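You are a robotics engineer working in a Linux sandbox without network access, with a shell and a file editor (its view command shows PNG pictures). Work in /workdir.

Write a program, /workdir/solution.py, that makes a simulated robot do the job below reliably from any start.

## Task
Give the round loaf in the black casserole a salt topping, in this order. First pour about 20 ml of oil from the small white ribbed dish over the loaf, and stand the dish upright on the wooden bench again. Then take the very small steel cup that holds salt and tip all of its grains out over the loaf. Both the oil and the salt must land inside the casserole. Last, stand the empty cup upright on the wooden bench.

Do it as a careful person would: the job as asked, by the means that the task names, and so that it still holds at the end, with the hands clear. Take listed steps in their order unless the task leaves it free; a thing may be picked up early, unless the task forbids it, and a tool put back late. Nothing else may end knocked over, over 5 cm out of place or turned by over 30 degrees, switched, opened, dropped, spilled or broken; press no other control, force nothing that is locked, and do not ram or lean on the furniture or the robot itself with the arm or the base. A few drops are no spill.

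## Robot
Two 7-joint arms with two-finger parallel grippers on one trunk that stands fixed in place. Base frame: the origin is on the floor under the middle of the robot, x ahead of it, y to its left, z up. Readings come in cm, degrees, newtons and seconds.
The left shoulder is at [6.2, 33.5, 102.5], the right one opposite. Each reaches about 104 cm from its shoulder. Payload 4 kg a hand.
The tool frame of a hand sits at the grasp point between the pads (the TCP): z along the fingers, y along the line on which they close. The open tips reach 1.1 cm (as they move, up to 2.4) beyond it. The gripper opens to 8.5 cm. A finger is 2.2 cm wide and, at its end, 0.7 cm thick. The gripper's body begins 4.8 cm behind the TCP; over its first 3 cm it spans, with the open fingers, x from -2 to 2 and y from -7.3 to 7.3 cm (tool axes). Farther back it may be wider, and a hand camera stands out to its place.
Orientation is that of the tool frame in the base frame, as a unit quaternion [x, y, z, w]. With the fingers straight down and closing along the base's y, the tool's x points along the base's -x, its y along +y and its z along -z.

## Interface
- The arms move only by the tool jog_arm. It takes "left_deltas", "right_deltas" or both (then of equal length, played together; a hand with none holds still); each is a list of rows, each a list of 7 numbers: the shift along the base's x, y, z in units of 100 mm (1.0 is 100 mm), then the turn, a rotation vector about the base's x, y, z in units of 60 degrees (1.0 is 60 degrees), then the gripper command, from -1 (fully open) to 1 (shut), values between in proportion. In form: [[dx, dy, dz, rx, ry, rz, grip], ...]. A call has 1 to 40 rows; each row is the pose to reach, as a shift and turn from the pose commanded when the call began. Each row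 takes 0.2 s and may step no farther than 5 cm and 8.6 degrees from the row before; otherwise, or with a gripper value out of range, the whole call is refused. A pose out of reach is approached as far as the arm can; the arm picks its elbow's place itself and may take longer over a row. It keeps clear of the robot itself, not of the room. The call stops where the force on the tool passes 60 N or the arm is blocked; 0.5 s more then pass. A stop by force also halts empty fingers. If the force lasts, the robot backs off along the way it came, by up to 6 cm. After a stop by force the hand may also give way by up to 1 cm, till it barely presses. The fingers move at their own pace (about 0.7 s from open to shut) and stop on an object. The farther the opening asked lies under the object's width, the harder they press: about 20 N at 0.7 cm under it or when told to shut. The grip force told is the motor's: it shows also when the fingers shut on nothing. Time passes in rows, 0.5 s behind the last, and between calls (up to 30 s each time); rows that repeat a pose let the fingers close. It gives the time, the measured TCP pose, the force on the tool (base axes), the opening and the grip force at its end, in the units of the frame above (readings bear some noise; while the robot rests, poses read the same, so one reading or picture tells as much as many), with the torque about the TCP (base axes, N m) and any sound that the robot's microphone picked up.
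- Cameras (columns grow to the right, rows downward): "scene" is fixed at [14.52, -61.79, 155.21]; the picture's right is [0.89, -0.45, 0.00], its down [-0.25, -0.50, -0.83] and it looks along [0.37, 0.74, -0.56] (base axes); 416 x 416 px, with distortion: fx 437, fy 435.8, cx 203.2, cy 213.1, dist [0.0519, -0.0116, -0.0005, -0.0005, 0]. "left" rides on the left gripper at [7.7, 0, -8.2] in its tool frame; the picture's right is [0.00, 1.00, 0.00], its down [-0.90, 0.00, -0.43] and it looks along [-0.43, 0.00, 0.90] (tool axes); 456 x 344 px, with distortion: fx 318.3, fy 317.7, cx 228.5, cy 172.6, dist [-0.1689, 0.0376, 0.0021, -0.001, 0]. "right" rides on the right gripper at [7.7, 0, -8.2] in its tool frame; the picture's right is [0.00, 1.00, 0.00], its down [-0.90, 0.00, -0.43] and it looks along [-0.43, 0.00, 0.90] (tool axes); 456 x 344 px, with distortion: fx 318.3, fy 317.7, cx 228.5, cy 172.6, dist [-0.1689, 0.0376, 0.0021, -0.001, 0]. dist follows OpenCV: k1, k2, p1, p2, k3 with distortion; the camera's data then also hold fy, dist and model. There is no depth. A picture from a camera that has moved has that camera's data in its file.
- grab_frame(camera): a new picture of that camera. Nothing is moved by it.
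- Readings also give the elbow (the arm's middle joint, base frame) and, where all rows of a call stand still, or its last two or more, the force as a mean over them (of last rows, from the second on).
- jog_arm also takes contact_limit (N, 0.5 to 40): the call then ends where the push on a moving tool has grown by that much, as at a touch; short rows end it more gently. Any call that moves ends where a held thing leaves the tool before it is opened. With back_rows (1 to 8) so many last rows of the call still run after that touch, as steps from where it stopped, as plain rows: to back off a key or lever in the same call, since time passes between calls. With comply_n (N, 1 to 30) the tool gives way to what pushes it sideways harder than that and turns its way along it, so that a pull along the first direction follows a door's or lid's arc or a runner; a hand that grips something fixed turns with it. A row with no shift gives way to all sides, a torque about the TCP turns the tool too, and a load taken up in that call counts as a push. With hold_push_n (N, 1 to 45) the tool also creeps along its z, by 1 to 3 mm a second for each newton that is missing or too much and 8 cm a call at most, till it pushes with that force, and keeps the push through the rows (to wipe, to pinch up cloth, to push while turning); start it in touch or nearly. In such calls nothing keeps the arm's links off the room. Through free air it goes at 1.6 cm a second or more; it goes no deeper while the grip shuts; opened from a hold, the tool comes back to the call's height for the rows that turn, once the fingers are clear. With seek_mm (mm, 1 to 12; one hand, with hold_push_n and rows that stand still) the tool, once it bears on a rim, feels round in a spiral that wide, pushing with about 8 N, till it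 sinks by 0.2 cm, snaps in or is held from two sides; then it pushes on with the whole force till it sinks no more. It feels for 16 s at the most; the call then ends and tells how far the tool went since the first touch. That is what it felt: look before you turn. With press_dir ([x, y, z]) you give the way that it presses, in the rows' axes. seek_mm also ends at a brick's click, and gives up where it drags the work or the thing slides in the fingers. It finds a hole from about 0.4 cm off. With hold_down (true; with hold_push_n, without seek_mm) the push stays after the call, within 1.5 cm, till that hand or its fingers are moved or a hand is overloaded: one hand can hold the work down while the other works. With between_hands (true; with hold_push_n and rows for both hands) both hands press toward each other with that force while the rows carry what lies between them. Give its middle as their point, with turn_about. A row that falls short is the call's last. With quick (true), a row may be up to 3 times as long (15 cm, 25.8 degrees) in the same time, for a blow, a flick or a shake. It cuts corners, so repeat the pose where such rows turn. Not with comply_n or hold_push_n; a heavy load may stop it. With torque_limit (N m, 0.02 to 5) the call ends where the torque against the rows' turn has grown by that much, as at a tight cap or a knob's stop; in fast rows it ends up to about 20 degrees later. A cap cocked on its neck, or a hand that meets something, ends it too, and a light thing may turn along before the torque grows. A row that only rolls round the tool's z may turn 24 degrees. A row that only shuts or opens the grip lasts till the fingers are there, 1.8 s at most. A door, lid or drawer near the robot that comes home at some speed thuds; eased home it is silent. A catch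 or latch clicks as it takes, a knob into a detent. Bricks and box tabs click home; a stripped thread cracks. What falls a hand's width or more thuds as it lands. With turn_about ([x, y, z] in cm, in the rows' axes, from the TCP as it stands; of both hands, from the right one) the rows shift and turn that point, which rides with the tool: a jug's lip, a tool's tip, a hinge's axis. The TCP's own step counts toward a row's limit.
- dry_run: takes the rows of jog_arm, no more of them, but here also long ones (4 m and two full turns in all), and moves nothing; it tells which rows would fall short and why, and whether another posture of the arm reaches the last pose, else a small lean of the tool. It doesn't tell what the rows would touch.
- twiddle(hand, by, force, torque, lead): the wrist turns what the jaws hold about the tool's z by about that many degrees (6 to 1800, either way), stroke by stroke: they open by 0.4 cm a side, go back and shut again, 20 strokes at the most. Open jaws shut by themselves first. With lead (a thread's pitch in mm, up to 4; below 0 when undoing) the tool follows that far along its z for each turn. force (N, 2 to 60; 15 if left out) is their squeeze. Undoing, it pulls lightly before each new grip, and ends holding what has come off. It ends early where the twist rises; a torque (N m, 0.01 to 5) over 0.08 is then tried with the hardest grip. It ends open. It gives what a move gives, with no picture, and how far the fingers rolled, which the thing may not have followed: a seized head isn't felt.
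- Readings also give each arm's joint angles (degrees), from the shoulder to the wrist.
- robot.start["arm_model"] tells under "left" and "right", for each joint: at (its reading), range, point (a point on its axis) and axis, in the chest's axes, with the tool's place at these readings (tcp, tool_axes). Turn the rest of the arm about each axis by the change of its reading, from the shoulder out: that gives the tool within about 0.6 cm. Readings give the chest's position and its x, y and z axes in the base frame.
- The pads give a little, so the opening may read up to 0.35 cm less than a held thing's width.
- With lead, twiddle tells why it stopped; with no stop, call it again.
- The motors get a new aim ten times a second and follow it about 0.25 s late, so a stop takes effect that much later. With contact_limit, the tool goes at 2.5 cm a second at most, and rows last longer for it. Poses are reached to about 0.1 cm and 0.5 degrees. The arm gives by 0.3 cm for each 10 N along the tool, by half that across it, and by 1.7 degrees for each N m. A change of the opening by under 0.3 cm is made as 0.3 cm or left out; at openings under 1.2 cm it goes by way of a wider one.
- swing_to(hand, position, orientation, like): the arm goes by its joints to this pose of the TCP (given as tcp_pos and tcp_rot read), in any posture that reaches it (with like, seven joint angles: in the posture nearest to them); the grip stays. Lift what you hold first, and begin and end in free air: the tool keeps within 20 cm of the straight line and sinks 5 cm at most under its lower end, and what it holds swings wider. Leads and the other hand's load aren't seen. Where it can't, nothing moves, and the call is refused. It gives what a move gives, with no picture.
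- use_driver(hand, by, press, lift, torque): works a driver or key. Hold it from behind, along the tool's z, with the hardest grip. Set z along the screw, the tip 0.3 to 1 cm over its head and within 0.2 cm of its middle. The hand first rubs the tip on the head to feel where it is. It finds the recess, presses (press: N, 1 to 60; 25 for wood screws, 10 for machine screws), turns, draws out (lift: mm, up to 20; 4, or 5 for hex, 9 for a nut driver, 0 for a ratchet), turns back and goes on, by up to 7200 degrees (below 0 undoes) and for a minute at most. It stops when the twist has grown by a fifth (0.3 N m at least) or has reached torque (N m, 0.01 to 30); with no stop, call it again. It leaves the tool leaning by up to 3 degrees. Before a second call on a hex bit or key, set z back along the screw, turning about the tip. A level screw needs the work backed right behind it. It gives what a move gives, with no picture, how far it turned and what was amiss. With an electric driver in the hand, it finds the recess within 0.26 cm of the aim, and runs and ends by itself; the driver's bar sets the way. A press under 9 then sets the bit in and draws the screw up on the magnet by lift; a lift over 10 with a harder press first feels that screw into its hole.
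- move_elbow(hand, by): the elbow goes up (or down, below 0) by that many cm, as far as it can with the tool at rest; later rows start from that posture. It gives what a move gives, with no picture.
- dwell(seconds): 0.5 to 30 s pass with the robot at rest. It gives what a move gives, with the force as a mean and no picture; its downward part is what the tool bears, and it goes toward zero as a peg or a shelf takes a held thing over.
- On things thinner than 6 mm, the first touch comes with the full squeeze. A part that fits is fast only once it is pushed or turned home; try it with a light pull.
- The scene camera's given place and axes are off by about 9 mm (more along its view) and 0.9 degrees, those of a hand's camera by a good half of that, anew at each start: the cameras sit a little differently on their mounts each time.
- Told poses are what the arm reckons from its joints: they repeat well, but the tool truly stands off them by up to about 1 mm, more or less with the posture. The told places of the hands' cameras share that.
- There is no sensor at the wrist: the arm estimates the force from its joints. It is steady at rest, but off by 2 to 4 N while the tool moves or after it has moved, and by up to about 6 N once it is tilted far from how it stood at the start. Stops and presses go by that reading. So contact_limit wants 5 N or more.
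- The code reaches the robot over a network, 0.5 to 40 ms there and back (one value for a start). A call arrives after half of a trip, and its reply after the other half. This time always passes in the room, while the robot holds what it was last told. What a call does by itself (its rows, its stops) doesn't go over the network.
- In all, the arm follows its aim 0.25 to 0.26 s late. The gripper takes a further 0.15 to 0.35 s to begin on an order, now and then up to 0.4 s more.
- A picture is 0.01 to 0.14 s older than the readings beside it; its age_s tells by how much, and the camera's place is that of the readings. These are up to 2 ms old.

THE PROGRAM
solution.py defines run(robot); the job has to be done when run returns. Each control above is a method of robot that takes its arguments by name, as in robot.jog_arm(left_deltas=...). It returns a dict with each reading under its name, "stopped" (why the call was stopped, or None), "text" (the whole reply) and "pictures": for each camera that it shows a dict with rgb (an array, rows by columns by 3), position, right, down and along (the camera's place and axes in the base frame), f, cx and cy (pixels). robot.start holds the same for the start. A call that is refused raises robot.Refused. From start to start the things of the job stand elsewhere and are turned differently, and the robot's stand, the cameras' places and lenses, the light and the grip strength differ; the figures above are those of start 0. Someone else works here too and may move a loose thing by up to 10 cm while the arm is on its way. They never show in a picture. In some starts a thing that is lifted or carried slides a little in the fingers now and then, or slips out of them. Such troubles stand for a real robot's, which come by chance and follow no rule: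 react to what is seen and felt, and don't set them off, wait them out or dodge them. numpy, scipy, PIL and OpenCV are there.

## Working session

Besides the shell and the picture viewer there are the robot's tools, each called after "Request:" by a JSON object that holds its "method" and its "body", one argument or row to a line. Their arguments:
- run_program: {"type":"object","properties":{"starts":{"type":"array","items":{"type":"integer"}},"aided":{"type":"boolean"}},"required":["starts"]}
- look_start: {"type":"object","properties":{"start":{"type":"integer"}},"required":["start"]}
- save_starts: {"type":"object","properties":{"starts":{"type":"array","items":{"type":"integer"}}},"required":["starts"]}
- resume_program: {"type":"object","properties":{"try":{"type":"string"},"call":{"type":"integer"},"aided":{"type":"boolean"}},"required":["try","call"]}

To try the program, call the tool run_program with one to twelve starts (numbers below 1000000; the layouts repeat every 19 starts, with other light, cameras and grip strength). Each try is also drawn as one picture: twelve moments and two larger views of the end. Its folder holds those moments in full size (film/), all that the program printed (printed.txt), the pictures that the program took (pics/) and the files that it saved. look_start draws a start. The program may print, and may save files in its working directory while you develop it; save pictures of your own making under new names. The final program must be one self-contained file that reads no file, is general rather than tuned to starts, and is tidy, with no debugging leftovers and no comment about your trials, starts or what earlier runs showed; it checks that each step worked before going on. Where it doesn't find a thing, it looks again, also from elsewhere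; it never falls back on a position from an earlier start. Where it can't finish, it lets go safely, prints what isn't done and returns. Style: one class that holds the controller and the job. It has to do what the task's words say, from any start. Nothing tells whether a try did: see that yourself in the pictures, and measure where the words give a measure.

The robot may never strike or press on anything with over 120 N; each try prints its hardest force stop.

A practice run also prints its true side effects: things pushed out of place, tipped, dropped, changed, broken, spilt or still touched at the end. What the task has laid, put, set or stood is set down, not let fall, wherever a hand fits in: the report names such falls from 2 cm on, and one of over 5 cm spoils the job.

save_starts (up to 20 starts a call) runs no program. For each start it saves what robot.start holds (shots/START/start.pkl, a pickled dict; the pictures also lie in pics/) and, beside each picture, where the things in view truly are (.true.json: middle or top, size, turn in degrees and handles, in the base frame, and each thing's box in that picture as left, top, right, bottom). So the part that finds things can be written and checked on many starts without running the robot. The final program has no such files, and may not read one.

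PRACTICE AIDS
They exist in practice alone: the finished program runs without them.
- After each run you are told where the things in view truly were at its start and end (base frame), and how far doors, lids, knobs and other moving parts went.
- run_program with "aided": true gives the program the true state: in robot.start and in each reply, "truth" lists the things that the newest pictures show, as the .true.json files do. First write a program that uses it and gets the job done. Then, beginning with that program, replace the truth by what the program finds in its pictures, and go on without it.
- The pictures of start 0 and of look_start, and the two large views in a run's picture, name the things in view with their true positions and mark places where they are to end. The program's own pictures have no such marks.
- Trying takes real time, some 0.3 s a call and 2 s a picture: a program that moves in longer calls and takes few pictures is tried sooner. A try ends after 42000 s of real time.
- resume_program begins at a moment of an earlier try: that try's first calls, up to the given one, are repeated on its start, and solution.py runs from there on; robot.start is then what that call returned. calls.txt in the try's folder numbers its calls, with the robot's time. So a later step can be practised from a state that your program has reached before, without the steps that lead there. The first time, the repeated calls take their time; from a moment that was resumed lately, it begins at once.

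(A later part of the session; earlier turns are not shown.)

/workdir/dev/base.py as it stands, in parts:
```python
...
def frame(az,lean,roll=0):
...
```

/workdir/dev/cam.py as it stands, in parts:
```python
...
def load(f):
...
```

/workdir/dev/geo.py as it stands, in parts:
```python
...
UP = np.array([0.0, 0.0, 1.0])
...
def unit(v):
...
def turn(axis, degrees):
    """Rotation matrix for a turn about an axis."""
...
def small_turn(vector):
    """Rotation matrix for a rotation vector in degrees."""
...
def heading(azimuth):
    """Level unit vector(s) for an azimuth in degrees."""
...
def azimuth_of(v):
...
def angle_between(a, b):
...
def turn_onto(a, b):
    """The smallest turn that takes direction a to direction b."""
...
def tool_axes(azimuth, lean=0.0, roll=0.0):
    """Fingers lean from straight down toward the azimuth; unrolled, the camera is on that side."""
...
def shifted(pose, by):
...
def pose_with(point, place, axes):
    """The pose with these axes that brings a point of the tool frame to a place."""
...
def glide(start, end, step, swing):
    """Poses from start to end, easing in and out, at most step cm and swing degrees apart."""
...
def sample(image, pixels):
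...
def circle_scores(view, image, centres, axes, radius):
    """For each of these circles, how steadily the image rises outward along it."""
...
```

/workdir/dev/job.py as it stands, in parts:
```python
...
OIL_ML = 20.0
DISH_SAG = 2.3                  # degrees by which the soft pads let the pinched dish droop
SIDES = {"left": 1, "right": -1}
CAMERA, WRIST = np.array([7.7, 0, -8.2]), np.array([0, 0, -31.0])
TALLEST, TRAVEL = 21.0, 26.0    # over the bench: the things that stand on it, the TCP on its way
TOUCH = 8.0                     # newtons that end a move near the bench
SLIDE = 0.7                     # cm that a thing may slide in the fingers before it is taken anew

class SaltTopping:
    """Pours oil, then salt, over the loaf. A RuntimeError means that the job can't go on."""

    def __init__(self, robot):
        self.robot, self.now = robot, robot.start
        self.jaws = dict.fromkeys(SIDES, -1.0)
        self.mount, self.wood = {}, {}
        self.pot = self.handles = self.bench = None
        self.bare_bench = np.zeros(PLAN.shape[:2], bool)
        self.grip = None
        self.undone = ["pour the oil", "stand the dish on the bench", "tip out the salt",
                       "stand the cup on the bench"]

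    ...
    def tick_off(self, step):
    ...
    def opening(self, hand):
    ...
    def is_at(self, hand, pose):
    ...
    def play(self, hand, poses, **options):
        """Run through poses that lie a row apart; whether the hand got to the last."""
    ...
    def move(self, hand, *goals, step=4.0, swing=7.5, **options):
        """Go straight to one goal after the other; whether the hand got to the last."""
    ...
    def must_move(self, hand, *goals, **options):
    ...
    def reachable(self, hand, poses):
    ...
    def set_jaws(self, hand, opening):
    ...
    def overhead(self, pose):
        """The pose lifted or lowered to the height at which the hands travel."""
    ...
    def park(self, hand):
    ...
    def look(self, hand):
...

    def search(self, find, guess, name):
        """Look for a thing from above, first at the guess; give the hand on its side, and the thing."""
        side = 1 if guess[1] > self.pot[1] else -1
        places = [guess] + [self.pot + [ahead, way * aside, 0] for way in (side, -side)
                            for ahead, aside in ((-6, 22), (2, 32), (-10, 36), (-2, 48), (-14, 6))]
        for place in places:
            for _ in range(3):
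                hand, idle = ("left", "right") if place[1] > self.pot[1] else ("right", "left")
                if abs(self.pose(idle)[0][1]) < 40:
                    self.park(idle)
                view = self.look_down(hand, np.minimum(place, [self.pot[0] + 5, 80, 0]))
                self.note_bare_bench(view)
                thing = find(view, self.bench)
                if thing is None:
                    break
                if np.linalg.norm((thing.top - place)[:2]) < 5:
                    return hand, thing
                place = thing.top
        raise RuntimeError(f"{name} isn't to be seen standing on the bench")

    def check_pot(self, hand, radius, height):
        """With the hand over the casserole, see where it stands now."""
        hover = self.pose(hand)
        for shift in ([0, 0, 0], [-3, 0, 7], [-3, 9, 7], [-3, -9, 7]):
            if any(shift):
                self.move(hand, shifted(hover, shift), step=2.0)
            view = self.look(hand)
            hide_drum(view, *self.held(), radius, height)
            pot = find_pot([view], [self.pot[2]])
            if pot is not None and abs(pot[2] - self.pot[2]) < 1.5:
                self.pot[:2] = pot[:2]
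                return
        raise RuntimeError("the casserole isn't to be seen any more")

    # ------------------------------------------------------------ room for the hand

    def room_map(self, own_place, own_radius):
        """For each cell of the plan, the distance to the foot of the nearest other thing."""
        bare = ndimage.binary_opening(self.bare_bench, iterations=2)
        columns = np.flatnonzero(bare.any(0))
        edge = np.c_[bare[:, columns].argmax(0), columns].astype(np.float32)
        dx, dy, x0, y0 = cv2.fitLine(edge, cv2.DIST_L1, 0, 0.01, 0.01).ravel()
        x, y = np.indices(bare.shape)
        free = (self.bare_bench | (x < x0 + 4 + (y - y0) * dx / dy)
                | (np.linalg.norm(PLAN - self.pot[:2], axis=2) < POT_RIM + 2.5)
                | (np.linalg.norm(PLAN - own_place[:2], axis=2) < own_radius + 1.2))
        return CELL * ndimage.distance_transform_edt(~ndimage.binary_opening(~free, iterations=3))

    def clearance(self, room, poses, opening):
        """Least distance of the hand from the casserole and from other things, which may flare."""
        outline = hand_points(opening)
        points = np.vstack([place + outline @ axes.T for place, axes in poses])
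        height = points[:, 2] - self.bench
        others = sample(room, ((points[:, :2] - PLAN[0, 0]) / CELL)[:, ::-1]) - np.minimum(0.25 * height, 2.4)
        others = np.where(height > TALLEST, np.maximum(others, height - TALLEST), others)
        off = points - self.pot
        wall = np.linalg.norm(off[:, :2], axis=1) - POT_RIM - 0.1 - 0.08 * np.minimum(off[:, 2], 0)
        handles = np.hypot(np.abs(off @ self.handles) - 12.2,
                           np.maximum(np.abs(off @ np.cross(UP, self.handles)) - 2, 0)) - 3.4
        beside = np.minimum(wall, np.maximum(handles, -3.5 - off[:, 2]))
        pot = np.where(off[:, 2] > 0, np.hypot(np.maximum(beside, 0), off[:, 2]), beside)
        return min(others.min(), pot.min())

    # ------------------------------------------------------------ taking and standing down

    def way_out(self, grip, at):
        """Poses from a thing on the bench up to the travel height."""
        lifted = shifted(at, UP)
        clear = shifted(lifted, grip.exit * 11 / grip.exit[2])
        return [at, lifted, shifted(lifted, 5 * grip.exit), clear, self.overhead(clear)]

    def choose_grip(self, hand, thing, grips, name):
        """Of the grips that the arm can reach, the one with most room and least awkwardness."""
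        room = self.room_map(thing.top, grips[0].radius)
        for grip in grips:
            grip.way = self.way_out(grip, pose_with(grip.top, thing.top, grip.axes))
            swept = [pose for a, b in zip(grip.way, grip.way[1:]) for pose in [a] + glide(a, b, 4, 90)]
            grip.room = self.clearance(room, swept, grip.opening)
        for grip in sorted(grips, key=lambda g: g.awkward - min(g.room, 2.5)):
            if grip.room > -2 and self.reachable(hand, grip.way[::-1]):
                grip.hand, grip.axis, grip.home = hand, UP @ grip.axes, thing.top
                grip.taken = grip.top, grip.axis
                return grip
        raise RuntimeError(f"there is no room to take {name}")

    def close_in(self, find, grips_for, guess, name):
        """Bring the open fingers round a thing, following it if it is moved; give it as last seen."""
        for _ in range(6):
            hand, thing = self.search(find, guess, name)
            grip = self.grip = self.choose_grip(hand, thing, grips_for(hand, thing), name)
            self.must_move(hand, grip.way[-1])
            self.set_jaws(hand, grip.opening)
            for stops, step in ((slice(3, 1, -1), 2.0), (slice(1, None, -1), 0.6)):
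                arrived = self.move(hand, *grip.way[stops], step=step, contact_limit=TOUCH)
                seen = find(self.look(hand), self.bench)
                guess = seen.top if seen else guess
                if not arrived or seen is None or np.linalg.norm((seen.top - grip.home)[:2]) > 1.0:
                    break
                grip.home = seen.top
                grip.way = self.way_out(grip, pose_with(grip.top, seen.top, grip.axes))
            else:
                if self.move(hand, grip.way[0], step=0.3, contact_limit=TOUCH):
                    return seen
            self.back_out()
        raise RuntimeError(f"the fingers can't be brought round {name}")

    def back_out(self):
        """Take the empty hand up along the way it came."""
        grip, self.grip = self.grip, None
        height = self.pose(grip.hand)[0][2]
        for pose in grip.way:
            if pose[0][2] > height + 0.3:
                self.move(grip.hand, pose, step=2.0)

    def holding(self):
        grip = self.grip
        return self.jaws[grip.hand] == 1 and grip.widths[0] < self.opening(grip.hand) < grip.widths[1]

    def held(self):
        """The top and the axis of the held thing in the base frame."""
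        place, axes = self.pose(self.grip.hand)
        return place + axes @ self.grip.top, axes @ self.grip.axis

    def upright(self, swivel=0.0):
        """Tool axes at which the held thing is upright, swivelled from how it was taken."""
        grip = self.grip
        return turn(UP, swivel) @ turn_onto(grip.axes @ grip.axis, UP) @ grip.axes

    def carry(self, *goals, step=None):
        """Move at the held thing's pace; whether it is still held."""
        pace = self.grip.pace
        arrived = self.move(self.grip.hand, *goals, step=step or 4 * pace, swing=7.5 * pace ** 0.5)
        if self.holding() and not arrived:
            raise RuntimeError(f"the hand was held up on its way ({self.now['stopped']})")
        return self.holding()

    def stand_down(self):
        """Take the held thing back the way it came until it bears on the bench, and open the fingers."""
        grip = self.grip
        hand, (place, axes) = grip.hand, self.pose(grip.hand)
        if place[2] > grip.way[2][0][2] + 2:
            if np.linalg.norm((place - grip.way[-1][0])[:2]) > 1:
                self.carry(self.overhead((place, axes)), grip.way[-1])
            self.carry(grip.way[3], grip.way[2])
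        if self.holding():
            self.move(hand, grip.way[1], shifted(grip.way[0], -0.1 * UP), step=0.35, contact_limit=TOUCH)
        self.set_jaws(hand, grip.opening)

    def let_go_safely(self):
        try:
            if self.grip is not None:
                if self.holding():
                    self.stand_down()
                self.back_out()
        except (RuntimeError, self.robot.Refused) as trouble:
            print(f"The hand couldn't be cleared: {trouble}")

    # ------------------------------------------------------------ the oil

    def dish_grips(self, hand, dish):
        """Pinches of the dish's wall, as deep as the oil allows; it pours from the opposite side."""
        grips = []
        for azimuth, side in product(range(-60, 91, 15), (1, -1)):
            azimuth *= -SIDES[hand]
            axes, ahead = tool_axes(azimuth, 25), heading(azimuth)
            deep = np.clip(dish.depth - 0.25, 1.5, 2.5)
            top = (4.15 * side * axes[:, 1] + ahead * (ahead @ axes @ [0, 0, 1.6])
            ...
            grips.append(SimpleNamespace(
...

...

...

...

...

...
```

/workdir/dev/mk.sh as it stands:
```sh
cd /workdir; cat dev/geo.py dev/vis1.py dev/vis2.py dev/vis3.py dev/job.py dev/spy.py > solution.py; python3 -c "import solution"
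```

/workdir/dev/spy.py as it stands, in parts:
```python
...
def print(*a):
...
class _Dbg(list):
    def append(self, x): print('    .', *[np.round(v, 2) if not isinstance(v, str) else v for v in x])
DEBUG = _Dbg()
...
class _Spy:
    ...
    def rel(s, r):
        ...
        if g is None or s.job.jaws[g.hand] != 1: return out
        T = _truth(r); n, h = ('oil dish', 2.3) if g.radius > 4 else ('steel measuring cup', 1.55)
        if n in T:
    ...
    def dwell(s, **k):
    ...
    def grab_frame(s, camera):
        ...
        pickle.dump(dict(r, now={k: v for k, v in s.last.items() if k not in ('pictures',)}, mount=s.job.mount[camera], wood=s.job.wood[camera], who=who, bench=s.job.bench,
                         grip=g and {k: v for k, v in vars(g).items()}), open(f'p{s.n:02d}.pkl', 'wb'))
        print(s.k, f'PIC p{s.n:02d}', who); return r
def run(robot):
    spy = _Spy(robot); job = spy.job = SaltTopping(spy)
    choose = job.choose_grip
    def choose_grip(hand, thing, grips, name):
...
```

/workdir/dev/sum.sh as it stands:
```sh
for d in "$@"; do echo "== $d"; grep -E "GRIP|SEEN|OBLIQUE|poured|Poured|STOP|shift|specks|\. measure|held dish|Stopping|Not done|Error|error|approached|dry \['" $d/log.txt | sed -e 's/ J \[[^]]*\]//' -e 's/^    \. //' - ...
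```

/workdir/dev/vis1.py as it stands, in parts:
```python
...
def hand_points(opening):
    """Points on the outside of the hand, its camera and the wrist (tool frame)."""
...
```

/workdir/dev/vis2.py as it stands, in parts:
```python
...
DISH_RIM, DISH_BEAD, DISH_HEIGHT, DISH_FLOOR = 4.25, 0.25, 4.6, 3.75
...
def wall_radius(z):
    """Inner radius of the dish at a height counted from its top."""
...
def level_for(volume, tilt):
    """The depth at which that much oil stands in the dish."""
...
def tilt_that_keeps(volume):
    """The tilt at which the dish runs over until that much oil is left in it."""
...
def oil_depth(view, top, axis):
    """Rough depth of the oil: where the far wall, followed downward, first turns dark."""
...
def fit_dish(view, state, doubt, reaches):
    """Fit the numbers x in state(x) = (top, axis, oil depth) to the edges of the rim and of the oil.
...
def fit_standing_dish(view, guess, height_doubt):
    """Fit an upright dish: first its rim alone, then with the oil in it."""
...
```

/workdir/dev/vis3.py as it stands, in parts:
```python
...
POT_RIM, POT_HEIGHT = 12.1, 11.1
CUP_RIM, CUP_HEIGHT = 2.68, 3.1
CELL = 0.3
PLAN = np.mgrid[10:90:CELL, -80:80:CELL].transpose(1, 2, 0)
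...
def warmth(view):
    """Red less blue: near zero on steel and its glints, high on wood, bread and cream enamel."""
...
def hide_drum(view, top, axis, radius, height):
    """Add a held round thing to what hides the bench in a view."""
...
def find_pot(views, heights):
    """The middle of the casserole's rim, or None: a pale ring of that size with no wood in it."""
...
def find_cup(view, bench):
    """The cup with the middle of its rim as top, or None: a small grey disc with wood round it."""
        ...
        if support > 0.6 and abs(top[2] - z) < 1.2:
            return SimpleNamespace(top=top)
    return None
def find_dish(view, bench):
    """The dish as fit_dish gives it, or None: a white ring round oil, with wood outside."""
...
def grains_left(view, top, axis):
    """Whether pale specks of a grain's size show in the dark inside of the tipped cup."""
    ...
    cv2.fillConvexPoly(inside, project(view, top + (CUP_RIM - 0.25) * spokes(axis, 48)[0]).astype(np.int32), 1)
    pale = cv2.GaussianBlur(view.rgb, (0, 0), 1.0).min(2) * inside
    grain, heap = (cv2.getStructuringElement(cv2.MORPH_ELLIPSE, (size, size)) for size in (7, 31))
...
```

```bash
cd /workdir && cp dev/job.py dev/old/job_rimgrip.py && cp dev/vis3.py dev/old/vis3_rimgrip.py && python3 - <<'EOF'
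s=open('dev/job.py').read()
head=s[:s.index("    # ------------------------------------------------------------ taking and standing down")]
head=head.replace('''CAMERA, WRIST = np.array([7.7, 0, -8.2]), np.array([0, 0, -31.0])
''','''CAMERA, WRIST = np.array([7.7, 0, -8.2]), np.array([0, 0, -31.0])
SIGHT = np.array([-0.43, 0, 0.9])
''')
old=head[head.index("    def check_pot("):head.index("    # ------------------------------------------------------------ room for the hand")]
new='''    def check_pot(self):
        """With the held thing over the casserole, see where that stands now."""
        grip = self.grip
        hover = self.pose(grip.hand)
        for shift in ([0, 0, 0], [-3, 0, 7], [-3, 9, 7], [-3, -9, 7]):
            if any(shift):
                self.move(grip.hand, shifted(hover, shift), step=2.0)
            view = self.look(grip.hand)
            hide_drum(view, *self.held(), grip.kind.rim + grip.kind.bead, grip.kind.height)
            pot = find_pot([view], [self.pot[2]])
            if pot is not None and abs(pot[2] - self.pot[2]) < 1.5:
                self.pot[:2] = pot[:2]
                return
        raise RuntimeError("the casserole isn't to be seen any more")

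'''
head=head.replace(old,new)
head=head.replace('''DISH_SAG = 2.3                  # degrees by which the soft pads let the pinched dish droop
''','')
head=head.replace('''

class SaltTopping:''','''
# Both vessels are pinched by their wall. pinch: cm from the vessel's axis to the TCP; flare: degrees
# by which the wall leans out; sag: degrees by which the soft pads let it droop; pace: share of full speed.
DISH = SimpleNamespace(name="the oil dish", find=find_dish, rim=DISH_RIM, bead=DISH_BEAD, height=DISH_HEIGHT,
                       pinch=4.15, flare=0, opening=3.4, sag=2.3, pace=0.5)
CUP = SimpleNamespace(name="the salt cup", find=find_cup, rim=CUP_RIM, bead=0.0, height=CUP_HEIGHT,
                      pinch=2.35, flare=17, opening=2.4, sag=1.5, pace=0.8)


class SaltTopping:''')
head=head.replace("def search(self, find, guess, name):","def search(self, kind, guess):").replace("thing = find(view, self.bench)","thing = kind.find(view, self.bench)").replace('''f"{name} isn't to be seen''','''f"{kind.name} isn't to be seen''')
tail='''    # ------------------------------------------------------------ taking and standing down

    def pinches(self, hand, kind, thing):
        """Pinches of a vessel's wall, as deep as its contents allow; top and axis are in the tool frame."""
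        deep = np.clip(thing.depth - 0.25, 1.5, 2.5)
        for azimuth, side in product(range(-75, 91, 15), (1, -1)):
            ahead, level = heading(-azimuth * SIDES[hand]), tool_axes(-azimuth * SIDES[hand], 25)
            along_wall = turn(ahead, -kind.flare * side)
            axes = along_wall @ level
            lowest_corner = UP @ level @ [-1.1, 0, 2.4]
            top = (0.6 * ahead + (lowest_corner + deep) * UP) @ level + kind.pinch * side * level[:, 1] @ axes
            yield SimpleNamespace(
                hand=hand, kind=kind, home=thing.top, axes=axes, top=top, axis=UP @ axes, side=side,
                exit=along_wall @ UP, awkward=abs(azimuth - 15) / 100 + 0.3 * (side * SIDES[hand] < 0))

    def way_out(self, grip, axes):
        """Poses with these axes from the thing's place on the bench up to the travel height."""
        at = pose_with(grip.top, grip.home, axes)
        clear = shifted(at, 6 * grip.exit)
        return [at, shifted(at, grip.exit), clear, shifted(clear, 6 * UP), self.overhead(clear)]

    def choose_grip(self, hand, kind, thing):
        """Of the pinches that the arm can reach, the one with most room and least awkwardness."""
        self.map_room(thing.top, kind.rim + kind.bead)
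        grips = list(self.pinches(hand, kind, thing))
        for grip in grips:
            grip.way = self.way_out(grip, grip.axes)
            grip.room = self.clearance(grip.way, kind.opening)
        for grip in sorted(grips, key=lambda g: g.awkward - min(g.room, 2.5)):
            if grip.room > -2 and self.reachable(hand, grip.way[::-1]):
                return grip
        raise RuntimeError(f"there is no room to take {kind.name}")

    def take(self, kind, guess):
        """Pinch a vessel's wall, following it if it is moved; give it as last seen."""
        for _ in range(6):
            hand, thing = self.search(kind, guess)
            grip = self.grip = self.choose_grip(hand, kind, thing)
            self.must_move(hand, grip.way[-1])
            self.set_jaws(hand, kind.opening)
            for stops, step in ((slice(3, 1, -1), 2.0), (slice(1, None, -1), 0.6)):
                arrived = self.move(hand, *grip.way[stops], step=step, contact_limit=TOUCH)
                seen = kind.find(self.look(hand), self.bench)
                guess = (seen or thing).top
                if not arrived or seen is None or np.linalg.norm((seen.top - grip.home)[:2]) > 1.0:
                    break
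                grip.home = seen.top
                grip.way = self.way_out(grip, grip.axes)
            else:
                if self.move(hand, grip.way[0], step=0.3, contact_limit=TOUCH):
                    self.set_jaws(hand, 0)
                    if self.holding():
                        return seen
                    self.set_jaws(hand, kind.opening)
            self.back_out()
        raise RuntimeError(f"the fingers can't get hold of {kind.name}")

    def back_out(self):
        """Take the empty hand up along the way it came."""
        grip, self.grip = self.grip, None
        height = self.pose(grip.hand)[0][2]
        for pose in grip.way:
            if pose[0][2] > height + 1.5:
                self.move(grip.hand, pose, step=2.0)

    def holding(self):
        return self.jaws[self.grip.hand] == 1 and 0.22 < self.opening(self.grip.hand) < 1.5

    def held(self):
        """The top and the axis of the held thing in the base frame."""
        place, axes = self.pose(self.grip.hand)
        return place + axes @ self.grip.top, axes @ self.grip.axis

    def note_taken(self, top):
        """Note how the pinched thing, still standing with its top at this place, lies in the hand."""
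        grip = self.grip
        place, axes = self.pose(grip.hand)
        grip.top, grip.axis = grip.taken = (top - place) @ axes, UP @ axes
        grip.home, grip.seat = top, np.array([grip.kind.sag, 0, 0])

    def seated(self, seat):
        """Top and axis (tool frame) once the thing has sagged, swung (degrees) and slid (cm) in the pinch."""
        grip = self.grip
        (sag, swing, slide), (top, up), out = seat, grip.taken, np.array([0, grip.side, 0])
        along_rim = unit(np.cross(up, out))
        lean = small_turn(sag * along_rim + swing * out)
        arm = grip.kind.rim * np.cross(along_rim, up) + grip.kind.bead * up
        return top + lean @ arm - arm - slide * np.cross(out, along_rim), lean @ up

    def likeliest_seat(self, score):
        """The seat whose top and axis (base frame) score best, favouring those near the last one."""
        grip = self.grip
        place, axes = self.pose(grip.hand)
        seats = np.array(list(product([grip.kind.sag], range(-24, 25, 2), np.arange(-0.1, 2.2, 0.1))))
        tops, ups = np.array([self.seated(seat) for seat in seats]).transpose(1, 0, 2) @ axes.T
        return seats[(score(place + tops, ups) - np.abs(seats - grip.seat) @ [0, 0.3, 3]).argmax()]

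    def note_seat(self, seat):
        self.grip.seat = seat
        self.grip.top, self.grip.axis = self.seated(seat)

    def upright(self, swivel=0.0):
        """Tool axes at which the held thing is upright, swivelled from how it was taken."""
        grip = self.grip
        return turn(UP, swivel) @ turn_onto(grip.axes @ grip.axis, UP) @ grip.axes

    def over_pot(self, axes):
        """The pose with these axes from which the camera sees the casserole past the held thing."""
        return self.overhead(pose_with(CAMERA + 26 * SIGHT - [0, 2 * self.grip.side, 0], self.pot, axes))

    def carry(self, *goals, step=None):
        """Move at the held thing's pace; whether it is still held."""
        pace = self.grip.kind.pace
        arrived = self.move(self.grip.hand, *goals, step=step or 4 * pace, swing=7.5 * pace ** 0.5)
        if self.holding() and not arrived:
            raise RuntimeError(f"the hand was held up on its way ({self.now['stopped']})")
        return self.holding()

    def stand_down(self):
        """Lower the held thing to its place until it bears on the bench and let go; whether it got there."""
        grip = self.grip
        hand, here = grip.hand, self.pose(grip.hand)
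        way = self.way_out(grip, self.upright())
        if self.clearance(way, grip.kind.opening) < min(grip.room - 0.5, 1) or not self.reachable(hand, way[::-1]):
            way = grip.way
        if self.holding() and here[0][2] > way[2][0][2] + 2:
            self.carry(self.overhead(here), *way[:1:-1])
        if self.holding():
            self.move(hand, way[1], shifted(way[0], -0.2 * UP), step=0.35, swing=3, contact_limit=TOUCH)
        stands = self.holding()
        self.set_jaws(hand, grip.kind.opening)
        return stands

    def let_go_safely(self):
        try:
            if self.grip is not None:
                if self.holding():
                    self.stand_down()
                self.back_out()
        except (RuntimeError, self.robot.Refused) as trouble:
            print(f"The hand couldn't be cleared: {trouble}")

    # ------------------------------------------------------------ the oil

    def calm_look(self):
        """A picture from the hand at the dish, once the oil has come to rest."""
        self.now = self.robot.dwell(seconds=1.5)
        return self.look(self.grip.hand)

    def measure_dish(self):
        """The standing dish from close by, or None; its height counts as known, so that readings compare."""
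        dish = fit_standing_dish(self.calm_look(), self.grip.home, 0.001)
        DEBUG.append(('measure', dish.rim_support, dish.oil_support, dish.volume))
        return dish if dish.rim_support > 0.5 and dish.oil_support > 0.4 else None

    def fit_held_dish(self, view, seat, depth, doubt):
        place, axes = self.pose(self.grip.hand)

        def state(x):
            top, axis = self.seated(seat + x[:3])
            return place + axes @ top + [x[4], x[5], 0], axes @ axis, depth + x[3]

        return fit_dish(view, state, doubt + [0.04, 0.04], (5, 3, 2.5))

    def find_dish_seat(self, volume):
        """See how the dish, with this much oil in it, sits in the fingers; gives the view, or None."""
        view, depth = self.calm_look(), level_for(volume, 0)
        blue = view.rgb[..., 2].astype(np.float32)
        seat = self.likeliest_seat(lambda tops, ups: (
            circle_scores(view, -blue, tops - DISH_BEAD * ups, ups, DISH_RIM + DISH_BEAD)
            + circle_scores(view, blue, tops - depth * ups, 0 * ups + UP, wall_radius(-depth))))
        dish = self.fit_held_dish(view, seat, depth, [0.5, 3, 0.2, 0.005])
        DEBUG.append(('held dish', dish.rim_support, dish.oil_support, seat, seat + dish.x[:3], dish.x[3:]))
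        if dish.rim_support < 0.5 or dish.oil_support < 0.3:
            return None
        self.note_seat(seat + dish.x[:3])
        return view

    def gauge(self, view):
        """Millilitres in the held dish, or None if it has shifted in the fingers."""
        dish = self.fit_held_dish(view, self.grip.seat, oil_depth(view, *self.held()), [0.2, 1.5, 0.08, 0.5])
        DEBUG.append(('gauge', dish.rim_support, dish.oil_support, dish.x, dish.volume))
        steady = dish.rim_support > 0.5 and dish.oil_support > 0.4 and all(np.abs(dish.x[1:3]) < [2, 0.15])
        return dish.volume if steady else None

    def dish_tilted(self, swivel, tilt):
        """The pose that holds the dish's lip, opposite the fingers, over the loaf at a tilt."""
        grip, axes = self.grip, self.upright(swivel)
        lip = unit(np.cross(grip.axis, np.cross([0, grip.side, 0], grip.axis)))
        out = axes @ lip
        return pose_with(grip.top + DISH_RIM * lip, self.pot - out + 5.5 * UP, turn(np.cross(UP, out), tilt) @ axes)

    def plan_oil(self, steepest):
        """The swivel about the upright with which the arm can pour."""
        grip = self.grip
        facing = azimuth_of(grip.axes[:, 2])
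        for azimuth in (20, 40, 0, 60, -20, 80, -40):
            swivel = -azimuth * SIDES[grip.hand] - facing
            poses = [self.dish_tilted(swivel, tilt) for tilt in (0, 20, 35, steepest)]
            if self.reachable(grip.hand, [self.over_pot(poses[0][1])] + poses):
                return swivel
        raise RuntimeError("the arm can't reach over the loaf to pour the oil")

    def tip_dish(self, swivel, tilt):
        """Tilt the dish about its lip, let it run and level it again; whether it is still held."""
        down = np.r_[np.linspace(0, tilt - 10, 8)[1:], np.linspace(tilt - 10, tilt, 6)[1:], [tilt] * 20]
        level = self.dish_tilted(swivel, 0)
        if not (self.is_at(self.grip.hand, level) or self.carry(level)):
            return False
        for tilts in (down, np.r_[np.linspace(tilt, 0, 14)[1:], 0, 0]):
            if not self.play(self.grip.hand, [self.dish_tilted(swivel, t) for t in tilts]):
                return self.carry(level)
        return self.holding()

    def pour_from_dish(self, volume, wanted, fussy):
        """Lift the pinched dish and pour the wanted millilitres, or less if it has to be taken anew.

        Gives how much was seen to have left it, and whether the last pour went unmeasured.
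        """
        grip = self.grip

        def sits_well():
            view = self.find_dish_seat(volume)
            return None if fussy and grip.seat[2] > SLIDE else view

        steepest = tilt_that_keeps(volume - wanted) + 6
        if not (self.carry(*grip.way[1:3], step=0.8) and sits_well() and self.carry(grip.way[-1])
                and self.carry(self.over_pot(self.upright(self.plan_oil(steepest)))) and sits_well()):
            return 0.0, False
        self.check_pot()
        swivel = self.plan_oil(steepest)
        level = self.dish_tilted(swivel, 0)
        view = self.carry(self.overhead(level), level) and sits_well()
        full = view and self.gauge(view)
        if not full:
            return 0.0, False
        poured, tilt = 0.0, tilt_that_keeps(full - wanted + 8)
        for _ in range(8):
            left = self.tip_dish(swivel, tilt) and self.gauge(self.calm_look())
            DEBUG.append(('poured', tilt, left and full - left or 0))
            if not left:
                return poured, True
            poured = full - left
            if poured > wanted - 1.5:
                break
            tilt += max(tilt_that_keeps(full - wanted + 2) - tilt_that_keeps(left), 0.4)
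        return poured, False

    def do_oil(self, guess):
        poured = 0.0
        for attempt in range(7):
            seen = self.take(DISH, guess)
            grip, before = self.grip, self.measure_dish() or seen
            self.note_taken(before.top)
            gauged, unmeasured = self.pour_from_dish(before.volume, OIL_ML - poured, fussy=attempt < 3)
            after = (self.stand_down() and self.move(grip.hand, grip.way[0], step=0.5, swing=3, contact_limit=TOUCH)
                     and self.measure_dish())
            self.back_out()
            after = after or self.search(DISH, grip.home)[1]
            poured += max(gauged, before.volume - after.volume) if unmeasured else gauged
            guess = after.top
            if poured > 0.85 * OIL_ML:
                print(f"Poured {poured:.1f} ml of oil; the dish stands on the bench.")
                self.tick_off("pour the oil")
                self.tick_off("stand the dish on the bench")
                return
        raise RuntimeError(f"only {poured:.0f} ml of oil could be poured")

    # ------------------------------------------------------------ the salt

    def find_cup_seat(self):
        """See how the upright cup sits in the fingers."""
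        view = self.look(self.grip.hand)
        self.note_seat(self.likeliest_seat(lambda tops, ups: circle_scores(view, warmth(view), tops, ups, CUP_RIM)))
        DEBUG.append(('cup seat', self.grip.seat))

    def cup_poses(self, azimuth, stages):
        """Poses that hold the cup over the loaf at each lean and roll, the hand just clear of the rim."""
        grip = self.grip
        outline, poses = hand_points(self.opening(grip.hand)), []
        for lean, roll in stages:
            axes = tool_axes(azimuth, lean, roll - azimuth_of(grip.axis))
            place = self.pot + 1.2 * heading(azimuth) - axes @ grip.top
            place[2] = self.pot[2] + max(5.5 - axes[2] @ grip.top, 1.8 - (outline @ axes[2]).min())
            poses.append((place, axes))
        return poses

    def plan_salt(self):
        """Poses that roll the hand over, then raise the fingers until the cup is all but upside down."""
        grip = self.grip
        slant = angle_between(grip.axis, -UP)
        for steepest, azimuth, roll in product((142, 135, 127), (-20, -35, 0, -50, 20), (178, -178)):
            azimuth *= SIDES[grip.hand]
            rolling = self.cup_poses(azimuth, [(slant, r) for r in np.linspace(0, roll, 25)])
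            tipping = self.cup_poses(azimuth, [(lean, roll) for lean in np.linspace(slant, steepest - slant, 31)])
            poses = [self.over_pot(rolling[0][1])] + rolling[::6] + tipping[3::3]
            if self.clearance(poses, self.opening(grip.hand)) > 1 and self.reachable(grip.hand, poses):
                return SimpleNamespace(hover=poses[0], rolling=rolling, tipping=tipping)
        raise RuntimeError("the arm can't turn the cup over above the loaf")

    def empty_cup(self, tipping):
        """Tip the rolled cup out, with a shake if grains stay in it; whether it was seen empty."""
        hand, tipped, half_way = self.grip.hand, tipping[-1], 20
        out = unit(tipped[1] @ self.grip.axis * [1, 1, 0])
        for first, stroke in ((0, 0), (half_way, 0.8), (half_way, 1.5)):
            shake = [shifted(tipped, k * stroke * out) for k in (1, -1) * 3] if stroke else []
            if not (self.play(hand, tipping[first:] + [tipped] * 3)
                    and self.play(hand, shake + tipping[:half_way - 1:-2]) and self.holding()):
                return False
            if not grains_left(self.look(hand), *self.held()):
                return True
        return False

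    def tip_out_cup(self, fussy):
        """Lift the cup and empty it over the loaf, unless it has to be taken anew; whether it is empty."""
        grip = self.grip

        def sits_well():
            self.find_cup_seat()
            return not (fussy and grip.seat[2] > SLIDE)

        if not (self.carry(*grip.way[1:3], step=0.8) and sits_well() and self.carry(grip.way[-1])
                and self.carry(self.plan_salt().hover) and sits_well()):
            return False
        self.check_pot()
        plan = self.plan_salt()
        level = plan.rolling[0]
        empty = (self.carry(self.overhead(level), level) and self.play(grip.hand, plan.rolling)
                 and self.holding() and self.empty_cup(plan.tipping))
        if not self.is_at(grip.hand, level) and self.move(grip.hand, plan.tipping[0]):
            self.play(grip.hand, plan.rolling[::-1])
        if self.carry(level):
            self.find_cup_seat()
        return empty

    def do_salt(self, guess):
        for attempt in range(5):
            seen = self.take(CUP, guess)
            grip = self.grip
            self.note_taken((find_cup(self.look(grip.hand), self.bench) or seen).top)
            empty = self.tip_out_cup(fussy=attempt < 3)
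            if empty:
                self.tick_off("tip out the salt")
            self.stand_down()
            self.back_out()
            guess = self.search(CUP, grip.home)[1].top
            if empty:
                print("The salt is tipped out; the cup stands on the bench.")
                self.tick_off("stand the cup on the bench")
                self.park(grip.hand)
                return
        raise RuntimeError("the cup couldn't be emptied")


def run(robot):
    SaltTopping(robot).run()
'''
head=head.replace('''    def room_map(self, own_place, own_radius):
        """For each cell of the plan, the distance to the foot of the nearest other thing."""''','''    def map_room(self, own_place, own_radius):
        """Note, for each cell of the plan, the distance to the foot of the nearest other thing."""''')
head=head.replace("        return CELL * ndimage.distance_transform_edt(","        self.room = CELL * ndimage.distance_transform_edt(")
head=head.replace('''    def clearance(self, room, poses, opening):
        """Least distance of the hand from the casserole and from other things, which may flare."""
        outline = hand_points(opening)
        points = np.vstack([place + outline @ axes.T for place, axes in poses])''','''    def clearance(self, way, opening):
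        """Least distance of the hand, along a way, from the casserole and from other things, which may flare."""
        outline = hand_points(opening)
        points = np.vstack([place + outline @ axes.T
                            for a, b in zip(way, way[1:]) for place, axes in [a] + glide(a, b, 4, 90)])''')
head=head.replace("others = sample(room, ((points[:, :2] - PLAN[0, 0]) / CELL)[:, ::-1]) - np.minimum(0.25 * height, 2.4)","others = sample(self.room.T, (points[:, :2] - PLAN[0, 0]) / CELL) - np.minimum(0.25 * height, 2.4)")
head=head.replace("self.pot = self.handles = self.bench = None","self.pot = self.handles = self.bench = self.room = None")
open('dev/job.py','w').write(head+tail)

s=open('dev/vis3.py').read()
s=s.replace("CUP_RIM, CUP_HEIGHT = 2.68, 3.1","CUP_RIM, CUP_HEIGHT, SALT_DEPTH = 2.68, 3.1, 2.2").replace("return SimpleNamespace(top=top)","return SimpleNamespace(top=top, depth=SALT_DEPTH)")
s=s.replace(".min(2) * inside",".min(2) * inside * ~view.hidden")
open('dev/vis3.py','w').write(s)

s=open('dev/spy.py').read()
s=s.replace("if g.radius > 4","if g.kind is DISH").replace("grip=g and {k: v for k, v in vars(g).items()}","grip=g and {k: (v.name if k == 'kind' else v) for k, v in vars(g).items()}")
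i=s.index("    choose = job.choose_grip")
s=s[:i]+'''    take0 = job.take
    def take(kind, guess):
        t = take0(kind, guess); g = job.grip
        print('GRIP', kind.name, t.top, round(getattr(t, 'volume', 0), 1), 'az', round(azimuth_of(g.axes[:, 0])), 'side', g.side, 'room', round(g.room, 2), 'w', job.opening(g.hand), 'force', job.now[g.hand + '_grip_force']); return t
    job.take = take
    def oblique(guess):
        hand, dish = job.search(DISH, guess); job.map_room(dish.top, 4.5); out = []
        for az in (60, 30, 0, -30, 90, -60, -90):
            R = tool_axes(az, 50); pose = pose_with(CAMERA, dish.top + 15 * UP - 14 * heading(az), R)
            if len(out) < 2 and job.clearance([job.overhead(pose), pose], 8.5) > 2 and job.reachable(hand, [job.overhead(pose), pose]):
                job.move(hand, job.overhead(pose), pose); d = find_dish(job.look(hand), job.bench); job.move(hand, job.overhead(pose)); out.append(d and round(d.volume, 1))
        print('OBLIQUE', out); return dish.top
    do_oil = job.do_oil
    def oil(guess):
        top = oblique(guess); do_oil(top); oblique(top)
    if OBLIQUE: job.do_oil = oil
    if SALT_ONLY: job.do_oil = lambda g: None
    if PEEK:
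        empty0 = job.empty_cup
        def empty(tipping):
            last = 0
            for k in (8, 12, 15, 18, 22):
                job.play(job.grip.hand, tipping[last:k + 1]); last = k; print('PEEK', round(angle_between(job.held()[1], UP))); grains_left(job.look(job.grip.hand), *job.held())
            return empty0([tipping[20]] * 20 + tipping[20:])
        job.empty_cup = empty
    job.run()
OBLIQUE = SALT_ONLY = PEEK = False
'''
open('dev/spy.py','w').write(s)
open('dev/mk.sh','w').write('''cd /workdir; cat dev/geo.py dev/vis1.py dev/vis2.py dev/vis3.py dev/job.py dev/spy.py > solution.py; for a in "$@"; do echo "$a = True" >> solution.py; done; python3 -c "import solution"; rm -f log.txt
''')
open('dev/sum.sh','w').write(r'''for d in "$@"; do echo -n "== $d"; grep -E "GRIP|OBLIQUE|poured|Poured|STOP|PEEK|\. cup seat|specks|\. measure|held dish|Stopping|Not done|Error|error|approached|dry \['" $d/log.txt | sed -e 's/ J \[[^]]*\]//' -e 's/^    \. //' -e 's/^held dish \([0-9.]*\) \([0-9.]*\) \[[^]]*\] \(\[[^]]*\]\).*/seat \1 \2 \3/' -e 's/^GRIP the //' -e 's/^[0-9]* dry .*/dry-short/' -e 's/TRUE.*STOP/STOP/' -e 's/  */ /g' | cut -c1-120 | awk '/^(oil dish|salt cup)/{printf "\n"} {printf "%s; ",$0} END{print ""}'; done
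''')
EOF
sh dev/mk.sh SALT_ONLY PEEK
```

```text
(no output)
```

Request:
{"method": "run_program", "body": {
  "starts": [32,20,22],
  "aided": true
}}

```text
start 32: the program ran to its end; ended at 290 s after 182 calls; force stops 0; side effects: none; picture: runs/019_start32/film.png
truly, at the start (base frame, cm): oil dish middle [60.3, -7.9, 89.3], turned -53.0 degrees; casserole middle [57.0, 12.0, 92.6], turned 0.0 degrees; steel measuring cup middle [49.6, 32.5, 88.5], turned 57.0 degrees; jar lid middle [50.4, 47.0, 102.7], turned -90.0 degrees; sourdough loaf middle [56.9, 12.0, 91.0]; process poster board middle [79.7, 5.6, 123.0], turned -90.0 degrees
truly, at the end (base frame, cm): oil dish middle [60.3, -7.9, 89.3], turned -53.0 degrees; casserole middle [57.0, 12.0, 92.6], turned 0.0 degrees; timber bench top [63.0, -50.0, 87.0], turned -90.0 degrees; steel measuring cup middle [50.1, 32.4, 88.5], turned 41.0 degrees; jar lid middle [50.4, 47.0, 102.7], turned -90.0 degrees; wide starter jar middle [50.4, 47.0, 95.2], turned -90.0 degrees; small sieve middle [50.7, -66.6, 106.5], turned -149.0 degrees; cream mug middle [61.0, 45.4, 102.5], turned 100.0 degrees; salt jar lid middle [56.7, -42.0, 94.7], turned -90.0 degrees; small ribbed bowl lid middle [63.6, 41.9, 96.9], turned -90.0 degrees; salt jar middle [56.7, -42.0, 91.1], turned -90.0 degrees; flour tub lid middle [57.6, -69.2, 104.7], turned -95.0 degrees; small bran box middle [62.6, -66.9, 107.4], turned -95.0 degrees; small ribbed bowl middle [63.6, 41.9, 92.2], turned -90.0 degrees
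The salt is tipped out; the cup stands on the bench.
Not done: pour the oil; stand the dish on the bench

start 20: the program ran to its end; ended at 103 s after 61 calls; force stops 0; side effects: none; picture: runs/019_start20/film.png
truly, at the start (base frame, cm): oil dish middle [55.7, -13.8, 89.3], turned -70.0 degrees; casserole middle [52.0, 7.0, 92.6], turned 0.0 degrees; steel measuring cup middle [40.4, 31.0, 88.5], turned 25.0 degrees; jar lid middle [45.4, 42.0, 102.7], turned -90.0 degrees; sourdough loaf middle [51.9, 7.0, 91.0]; cream mug middle [56.0, 40.4, 102.5], turned 100.0 degrees; process poster board middle [74.7, 0.6, 123.0], turned -90.0 degrees; wide starter jar middle [45.4, 42.0, 95.2], turned -90.0 degrees; small ribbed bowl lid middle [58.6, 36.9, 96.9], turned -90.0 degrees; small ribbed bowl middle [58.6, 36.9, 92.2], turned -90.0 degrees
truly, at the end (base frame, cm): oil dish middle [55.7, -13.8, 89.3], turned -70.0 degrees; casserole middle [52.0, 7.0, 92.6], turned 0.0 degrees; timber bench top [58.0, -55.0, 87.0], turned -90.0 degrees; steel measuring cup middle [40.6, 31.0, 88.5], turned 19.0 degrees; jar lid middle [45.4, 42.0, 102.7], turned -90.0 degrees; cream mug middle [56.0, 40.4, 102.5], turned 100.0 degrees; wide starter jar middle [45.4, 42.0, 95.2], turned -90.0 degrees; salt jar lid middle [51.7, -47.0, 94.7], turned -90.0 degrees; small sieve middle [45.7, -71.6, 106.5], turned -149.0 degrees; small ribbed bowl lid middle [58.6, 36.9, 96.9], turned -90.0 degrees; salt jar middle [51.7, -47.0, 91.1], turned -90.0 degrees; small ribbed bowl middle [58.6, 36.9, 92.2], turned -90.0 degrees; red box lid middle [57.5, -71.9, 109.5], turned -95.0 degrees; recipe sign middle [71.6, -32.7, 104.0], turned -90.0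 degrees; flour tub lid middle [52.6, -74.2, 104.7], turned -95.0 degrees; small bran box middle [57.5, -71.9, 107.4], turned -95.0 degrees
The salt is tipped out; the cup stands on the bench.
Not done: pour the oil; stand the dish on the bench

start 22: the program ran to its end; ended at 200 s after 123 calls; force stops 0; side effects: none; picture: runs/019_start22/film.png
truly, at the start (base frame, cm): oil dish middle [40.7, -22.7, 89.3], turned 35.0 degrees; casserole middle [52.0, 2.0, 92.6], turned 0.0 degrees; timber bench top [58.0, -60.0, 87.0], turned -90.0 degrees; steel measuring cup middle [41.9, 24.4, 88.5], turned -80.0 degrees; jar lid middle [45.4, 37.0, 102.7], turned -90.0 degrees; cream mug middle [56.0, 35.4, 102.5], turned 100.0 degrees; wide starter jar middle [45.4, 37.0, 95.2], turned -90.0 degrees; sourdough loaf middle [51.9, 2.0, 91.0]; small ribbed bowl lid middle [58.6, 31.9, 96.9], turned -90.0 degrees; process poster board middle [74.7, -4.4, 123.0], turned -90.0 degrees; small ribbed bowl middle [58.6, 31.9, 92.2], turned -90.0 degrees
truly, at the end (base frame, cm): oil dish middle [40.7, -22.7, 89.3], turned 35.0 degrees; casserole middle [52.0, 2.0, 92.6], turned 0.0 degrees; timber bench top [58.0, -60.0, 87.0], turned -90.0 degrees; steel measuring cup middle [42.7, 24.1, 88.5], turned -105.0 degrees; jar lid middle [45.4, 37.0, 102.7], turned -90.0 degrees; wide starter jar middle [45.4, 37.0, 95.2], turned -90.0 degrees; cream mug middle [56.0, 35.4, 102.5], turned 100.0 degrees; salt jar lid middle [51.7, -52.0, 94.7], turned -90.0 degrees; small ribbed bowl lid middle [58.6, 31.9, 96.9], turned -90.0 degrees; salt jar middle [51.7, -52.0, 91.1], turned -90.0 degrees; small sieve middle [45.7, -76.6, 106.5], turned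 -149.0 degrees; recipe sign middle [71.6, -37.7, 104.0], turned -90.0 degrees; small ribbed bowl middle [58.6, 31.9, 92.2], turned -90.0 degrees; red box lid middle [57.5, -76.9, 109.5], turned -95.0 degrees
The salt is tipped out; the cup stands on the bench.
Not done: pour the oil; stand the dish on the bench
```

```bash
cd /workdir && sh dev/sum.sh runs/019_*; grep -E "TRUE|cup seat" runs/019_start32/log.txt | sed -e 's/ J \[[^]]*\]//' | cut -c1-170 | head -20
```

```text
== runs/019_start20
salt cup [40.56 31.04 89.86] 0 az -23 side -1 room 4.32 w 0.84 force 34.8; cup seat [ 1.5 0. -0.1]; cup seat [ 1.5 -4. -0.1]; PEEK 79; specks 99; PEEK 91; specks 133; PEEK 99; specks 111; PEEK 107; specks 94; PEEK 119; specks 91; specks 51; cup seat [ 1.5 -4. -0.1]; 53 t=91.8 l n=6 [39.39, 28.66, 90.59] w 0.75 STOP stopped in row 6 (left hand): the force on the tool changed by as much; Not done: pour the oil; stand the dish on the bench; 
== runs/019_start22
salt cup [41.92 24.39 89.9 ] 0 az -23 side -1 room 4.23 w 0.8 force 36.4; cup seat [ 1.5 0. -0.1]; cup seat [1.5 2. 0. ]; PEEK 86; specks 115; PEEK 96; specks 105; PEEK 104; specks 100; PEEK 112; specks 107; PEEK 121; specks 62; specks 68; specks 67; specks 71; cup seat [ 1.5 -6. 0. ]; 59 t=103.7 l n=6 [40.68, 22.0, 90.72] w 0.68 STOP stopped in row 6 (left hand): the force on the tool changed by as much; 
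salt cup [42.13 24.4 89.9 ] 0 az -23 side -1 room 4.12 w 0.68 force 36.7; cup seat [ 1.5 -2. -0.1]; cup seat [ 1.5 -2. -0.1]; PEEK 81; specks 86; PEEK 92; specks 62; PEEK 100; specks 54; PEEK 108; specks 59; PEEK 120; specks 74; specks 45; cup seat [ 1.5 -2. -0.1]; 115 t=189.2 l n=6 [40.94, 21.99, 90.61] w 0.65 STOP stopped in row 6 (left hand): the force on the tool changed by as mu; Not done: pour the oil; stand the dish on the bench; 
== runs/019_start32
salt cup [49.63 32.48 89.82] 0 az -23 side -1 room 2.55 w 0.8 force 30.8; cup seat [1.5 0. 0. ]; cup seat [ 1.5 4. -0.1]; dry-short; PEEK 87; specks 111; PEEK 97; specks 122; PEEK 104; specks 115; PEEK 112; specks 121; PEEK 122; specks 62; cup seat [ 1.5 2. -0.1]; 52 t=91.9 l n=6 [48.38, 30.11, 90.47] w 0.72 STOP stopped in row 6 (left hand): the force on the tool changed by as much; 
salt cup [49.98 32.38 89.85] 0 az -23 side -1 room 2.67 w 0.8 force 30.4; cup seat [1.5 2. 0. ]; dry-short; cup seat [ 1.5 2. -0.1]; dry-short; PEEK 86; specks 152; PEEK 95; specks 140; PEEK 103; specks 78; PEEK 111; specks 105; PEEK 121; specks 93; specks 59; specks 59; specks 58; cup seat [ 1.5 -12. -0.1]; 116 t=190.8 l n=6 [48.72, 30.02, 90.79] w 0.64 STOP stopped in row 6 (left hand): the force on the tool changed by as mu; 
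salt cup [50.08 32.42 89.87] 0 az -23 side -1 room 2.64 w 0.8 force 30.4; cup seat [ 1.5 -2. -0.1]; dry-short; cup seat [ 1.5 -4. -0.1]; dry-short; PEEK 79; specks 157; PEEK 90; specks 113; PEEK 99; specks 72; PEEK 108; specks 47; PEEK 119; specks 49; specks 44; cup seat [ 1.5 -6. -0.1]; Not done: pour the oil; stand the dish on the bench; 
16 t=33.7 l n=3 [48.39, 30.15, 90.39] w 0.8 TRUE mid [-0.45 -1.77  2.44] tilt 1 | est mid [-0.66 -1.79  2.85] tilt 0.5   
18 t=35.0 l n=3 [48.3, 29.9, 91.5] w 0.8 TRUE mid [-0.49 -1.79  2.46] tilt 2 | est mid [-0.47 -1.69  2.68] tilt 0.8   
19 t=37.5 l n=10 [47.92, 28.46, 96.24] w 0.8 TRUE mid [-0.51 -1.74  2.47] tilt 1 | est mid [-0.47 -1.69  2.68] tilt 0.6   
    . cup seat [1.5 0.  0. ]
21 t=39.8 l n=8 [47.89, 28.5, 113.15] w 0.8 TRUE mid [-0.51 -1.79  2.5 ] tilt 1 | est mid [-0.49 -1.63  2.73] tilt 1.3   
23 t=42.8 l n=12 [53.16, 14.2, 113.08] w 0.8 TRUE mid [-0.43 -1.82  2.42] tilt 3 | est mid [-0.49 -1.63  2.73] tilt 0.2   
    . cup seat [ 1.5  4.  -0.1]
28 t=44.6 l n=5 [55.81, 10.66, 113.15] w 0.8 TRUE mid [-0.49 -1.86  2.41] tilt 4 | est mid [-0.59 -1.63  2.57] tilt 0.2   
29 t=46.1 l n=5 [55.85, 10.79, 104.15] w 0.8 TRUE mid [-0.43 -1.88  2.46] tilt 5 | est mid [-0.59 -1.63  2.57] tilt 0.2   
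30 t=51.7 l n=25 [59.05, 13.01, 105.47] w 0.8 TRUE mid [-0.57 -1.7   2.47] tilt 63 | est mid [-0.59 -1.63  2.57] tilt 66.8   
31 t=55.0 l n=9 [58.39, 13.2, 105.62] w 0.8 TRUE mid [-0.51 -1.64  2.48] tilt 83 | est mid [-0.59 -1.63  2.57] tilt 87.3   
33 t=56.7 l n=5 [58.14, 13.42, 105.61] w 0.8 TRUE mid [-0.55 -1.62  2.54] tilt 93 | est mid [-0.59 -1.63  2.57] tilt 97.1   
35 t=58.1 l n=4 [57.9, 13.46, 105.98] w 0.8 TRUE mid [-0.56 -1.58  2.49] tilt 100 | est mid [-0.59 -1.63  2.57] tilt 104.2   
37 t=59.6 l n=4 [57.74, 13.48, 107.34] w 0.8 TRUE mid [-0.5  -1.6   2.49] tilt 108 | est mid [-0.59 -1.63  2.57] tilt 112.2   
39 t=61.2 l n=5 [57.49, 13.65, 108.77] w 0.8 TRUE mid [-0.55 -1.58  2.52] tilt 117 | est mid [-0.59 -1.63  2.57] tilt 121.9   
41 t=67.3 l n=34 [57.58, 13.6, 110.32] w 0.8 TRUE mid [-0.52 -1.62  2.52] tilt 122 | est mid [-0.59 -1.63  2.57] tilt 126.6  ['row 26 (row 26: joint 4, 5 at its end (1 is
42 t=71.9 l n=12 [58.99, 13.04, 105.6] w 0.8 TRUE mid [-0.44 -1.75  2.53] tilt 62 | est mid [-0.59 -1.63  2.57] tilt 67.1   
43 t=77.5 l n=25 [55.87, 10.69, 104.05] w 0.72 TRUE mid [-0.53 -1.8   2.61] tilt 8 | est mid [-0.59 -1.63  2.57] tilt 0.1   
44 t=78.4 l n=2 [55.87, 10.68, 104.09] w 0.72 TRUE mid [-0.5  -1.82  2.56] tilt 8 | est mid [-0.59 -1.63  2.57] tilt 0.1   
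    . cup seat [ 1.5  2.  -0.1]
```

```bash
cd /workdir && cat > dev/t24.py <<'EOF'
import sys,glob,pickle,numpy as np,cv2
from PIL import Image
ims=[]
for d in sys.argv[1:]:
    for f in sorted(glob.glob(d+'/p*.pkl')):
        r=pickle.load(open(f,'rb'))
        if r['who'][0] in('empty','empty_cup'):
            im=np.array(r['pictures']['left']['rgb'])
            x0=90 if r['grip']['side']<0 else 180
            im=cv2.resize(im[160:344,x0:x0+184],None,fx=1.25,fy=1.25); cv2.putText(im,d[-2:]+f[-7:-4],(2,12),0,0.45,(255,255,0)); ims.append(im)
n=6; ims=ims[:24]; ims+=[ims[0]*0]*(-len(ims)%n)
Image.fromarray(np.vstack([np.hstack(ims[i:i+n]) for i in range(0,len(ims),n)])).save('dev/v.png')
EOF
python3 dev/t24.py runs/019_start20 runs/019_start22 runs/019_start32; grep "row 26" runs/019_start32/log.txt | head -1 | cut -c1-900; grep -E "^(39|37|35|31|30|29) " runs/019_start32/log.txt | cut -c1-110
```

```text
41 t=67.3 l n=34 [57.58, 13.6, 110.32] w 0.8 J [  54   33   45  145 -175   86   13] TRUE mid [-0.52 -1.62  2.52] tilt 122 | est mid [-0.59 -1.63  2.57] tilt 126.6  ['row 26 (row 26: joint 4, 5 at its end (1 is at the shoulder); short by 0.7 cm and 3.0 degrees)'] 
29 t=46.1 l n=5 [55.85, 10.79, 104.15] w 0.8 J [ 41  13  19 104  -4  31  34] TRUE mid [-0.43 -1.88  2.46] tilt
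30 t=51.7 l n=25 [59.05, 13.01, 105.47] w 0.8 J [  65   21   61   99  -36   41 -113] TRUE mid [-0.57 -1.7   2.
31 t=55.0 l n=9 [58.39, 13.2, 105.62] w 0.8 J [  82   22   80  122 -100   26  -50] TRUE mid [-0.51 -1.64  2.48
35 t=58.1 l n=4 [57.9, 13.46, 105.98] w 0.8 J [  80   37   86  137 -141   55  -20] TRUE mid [-0.56 -1.58  2.49
37 t=59.6 l n=4 [57.74, 13.48, 107.34] w 0.8 J [  78   42   85  141 -152   67  -16] TRUE mid [-0.5  -1.6   2.4
39 t=61.2 l n=5 [57.49, 13.65, 108.77] w 0.8 J [  68   42   69  145 -167   81   -4] TRUE mid [-0.55 -1.58  2.5
```

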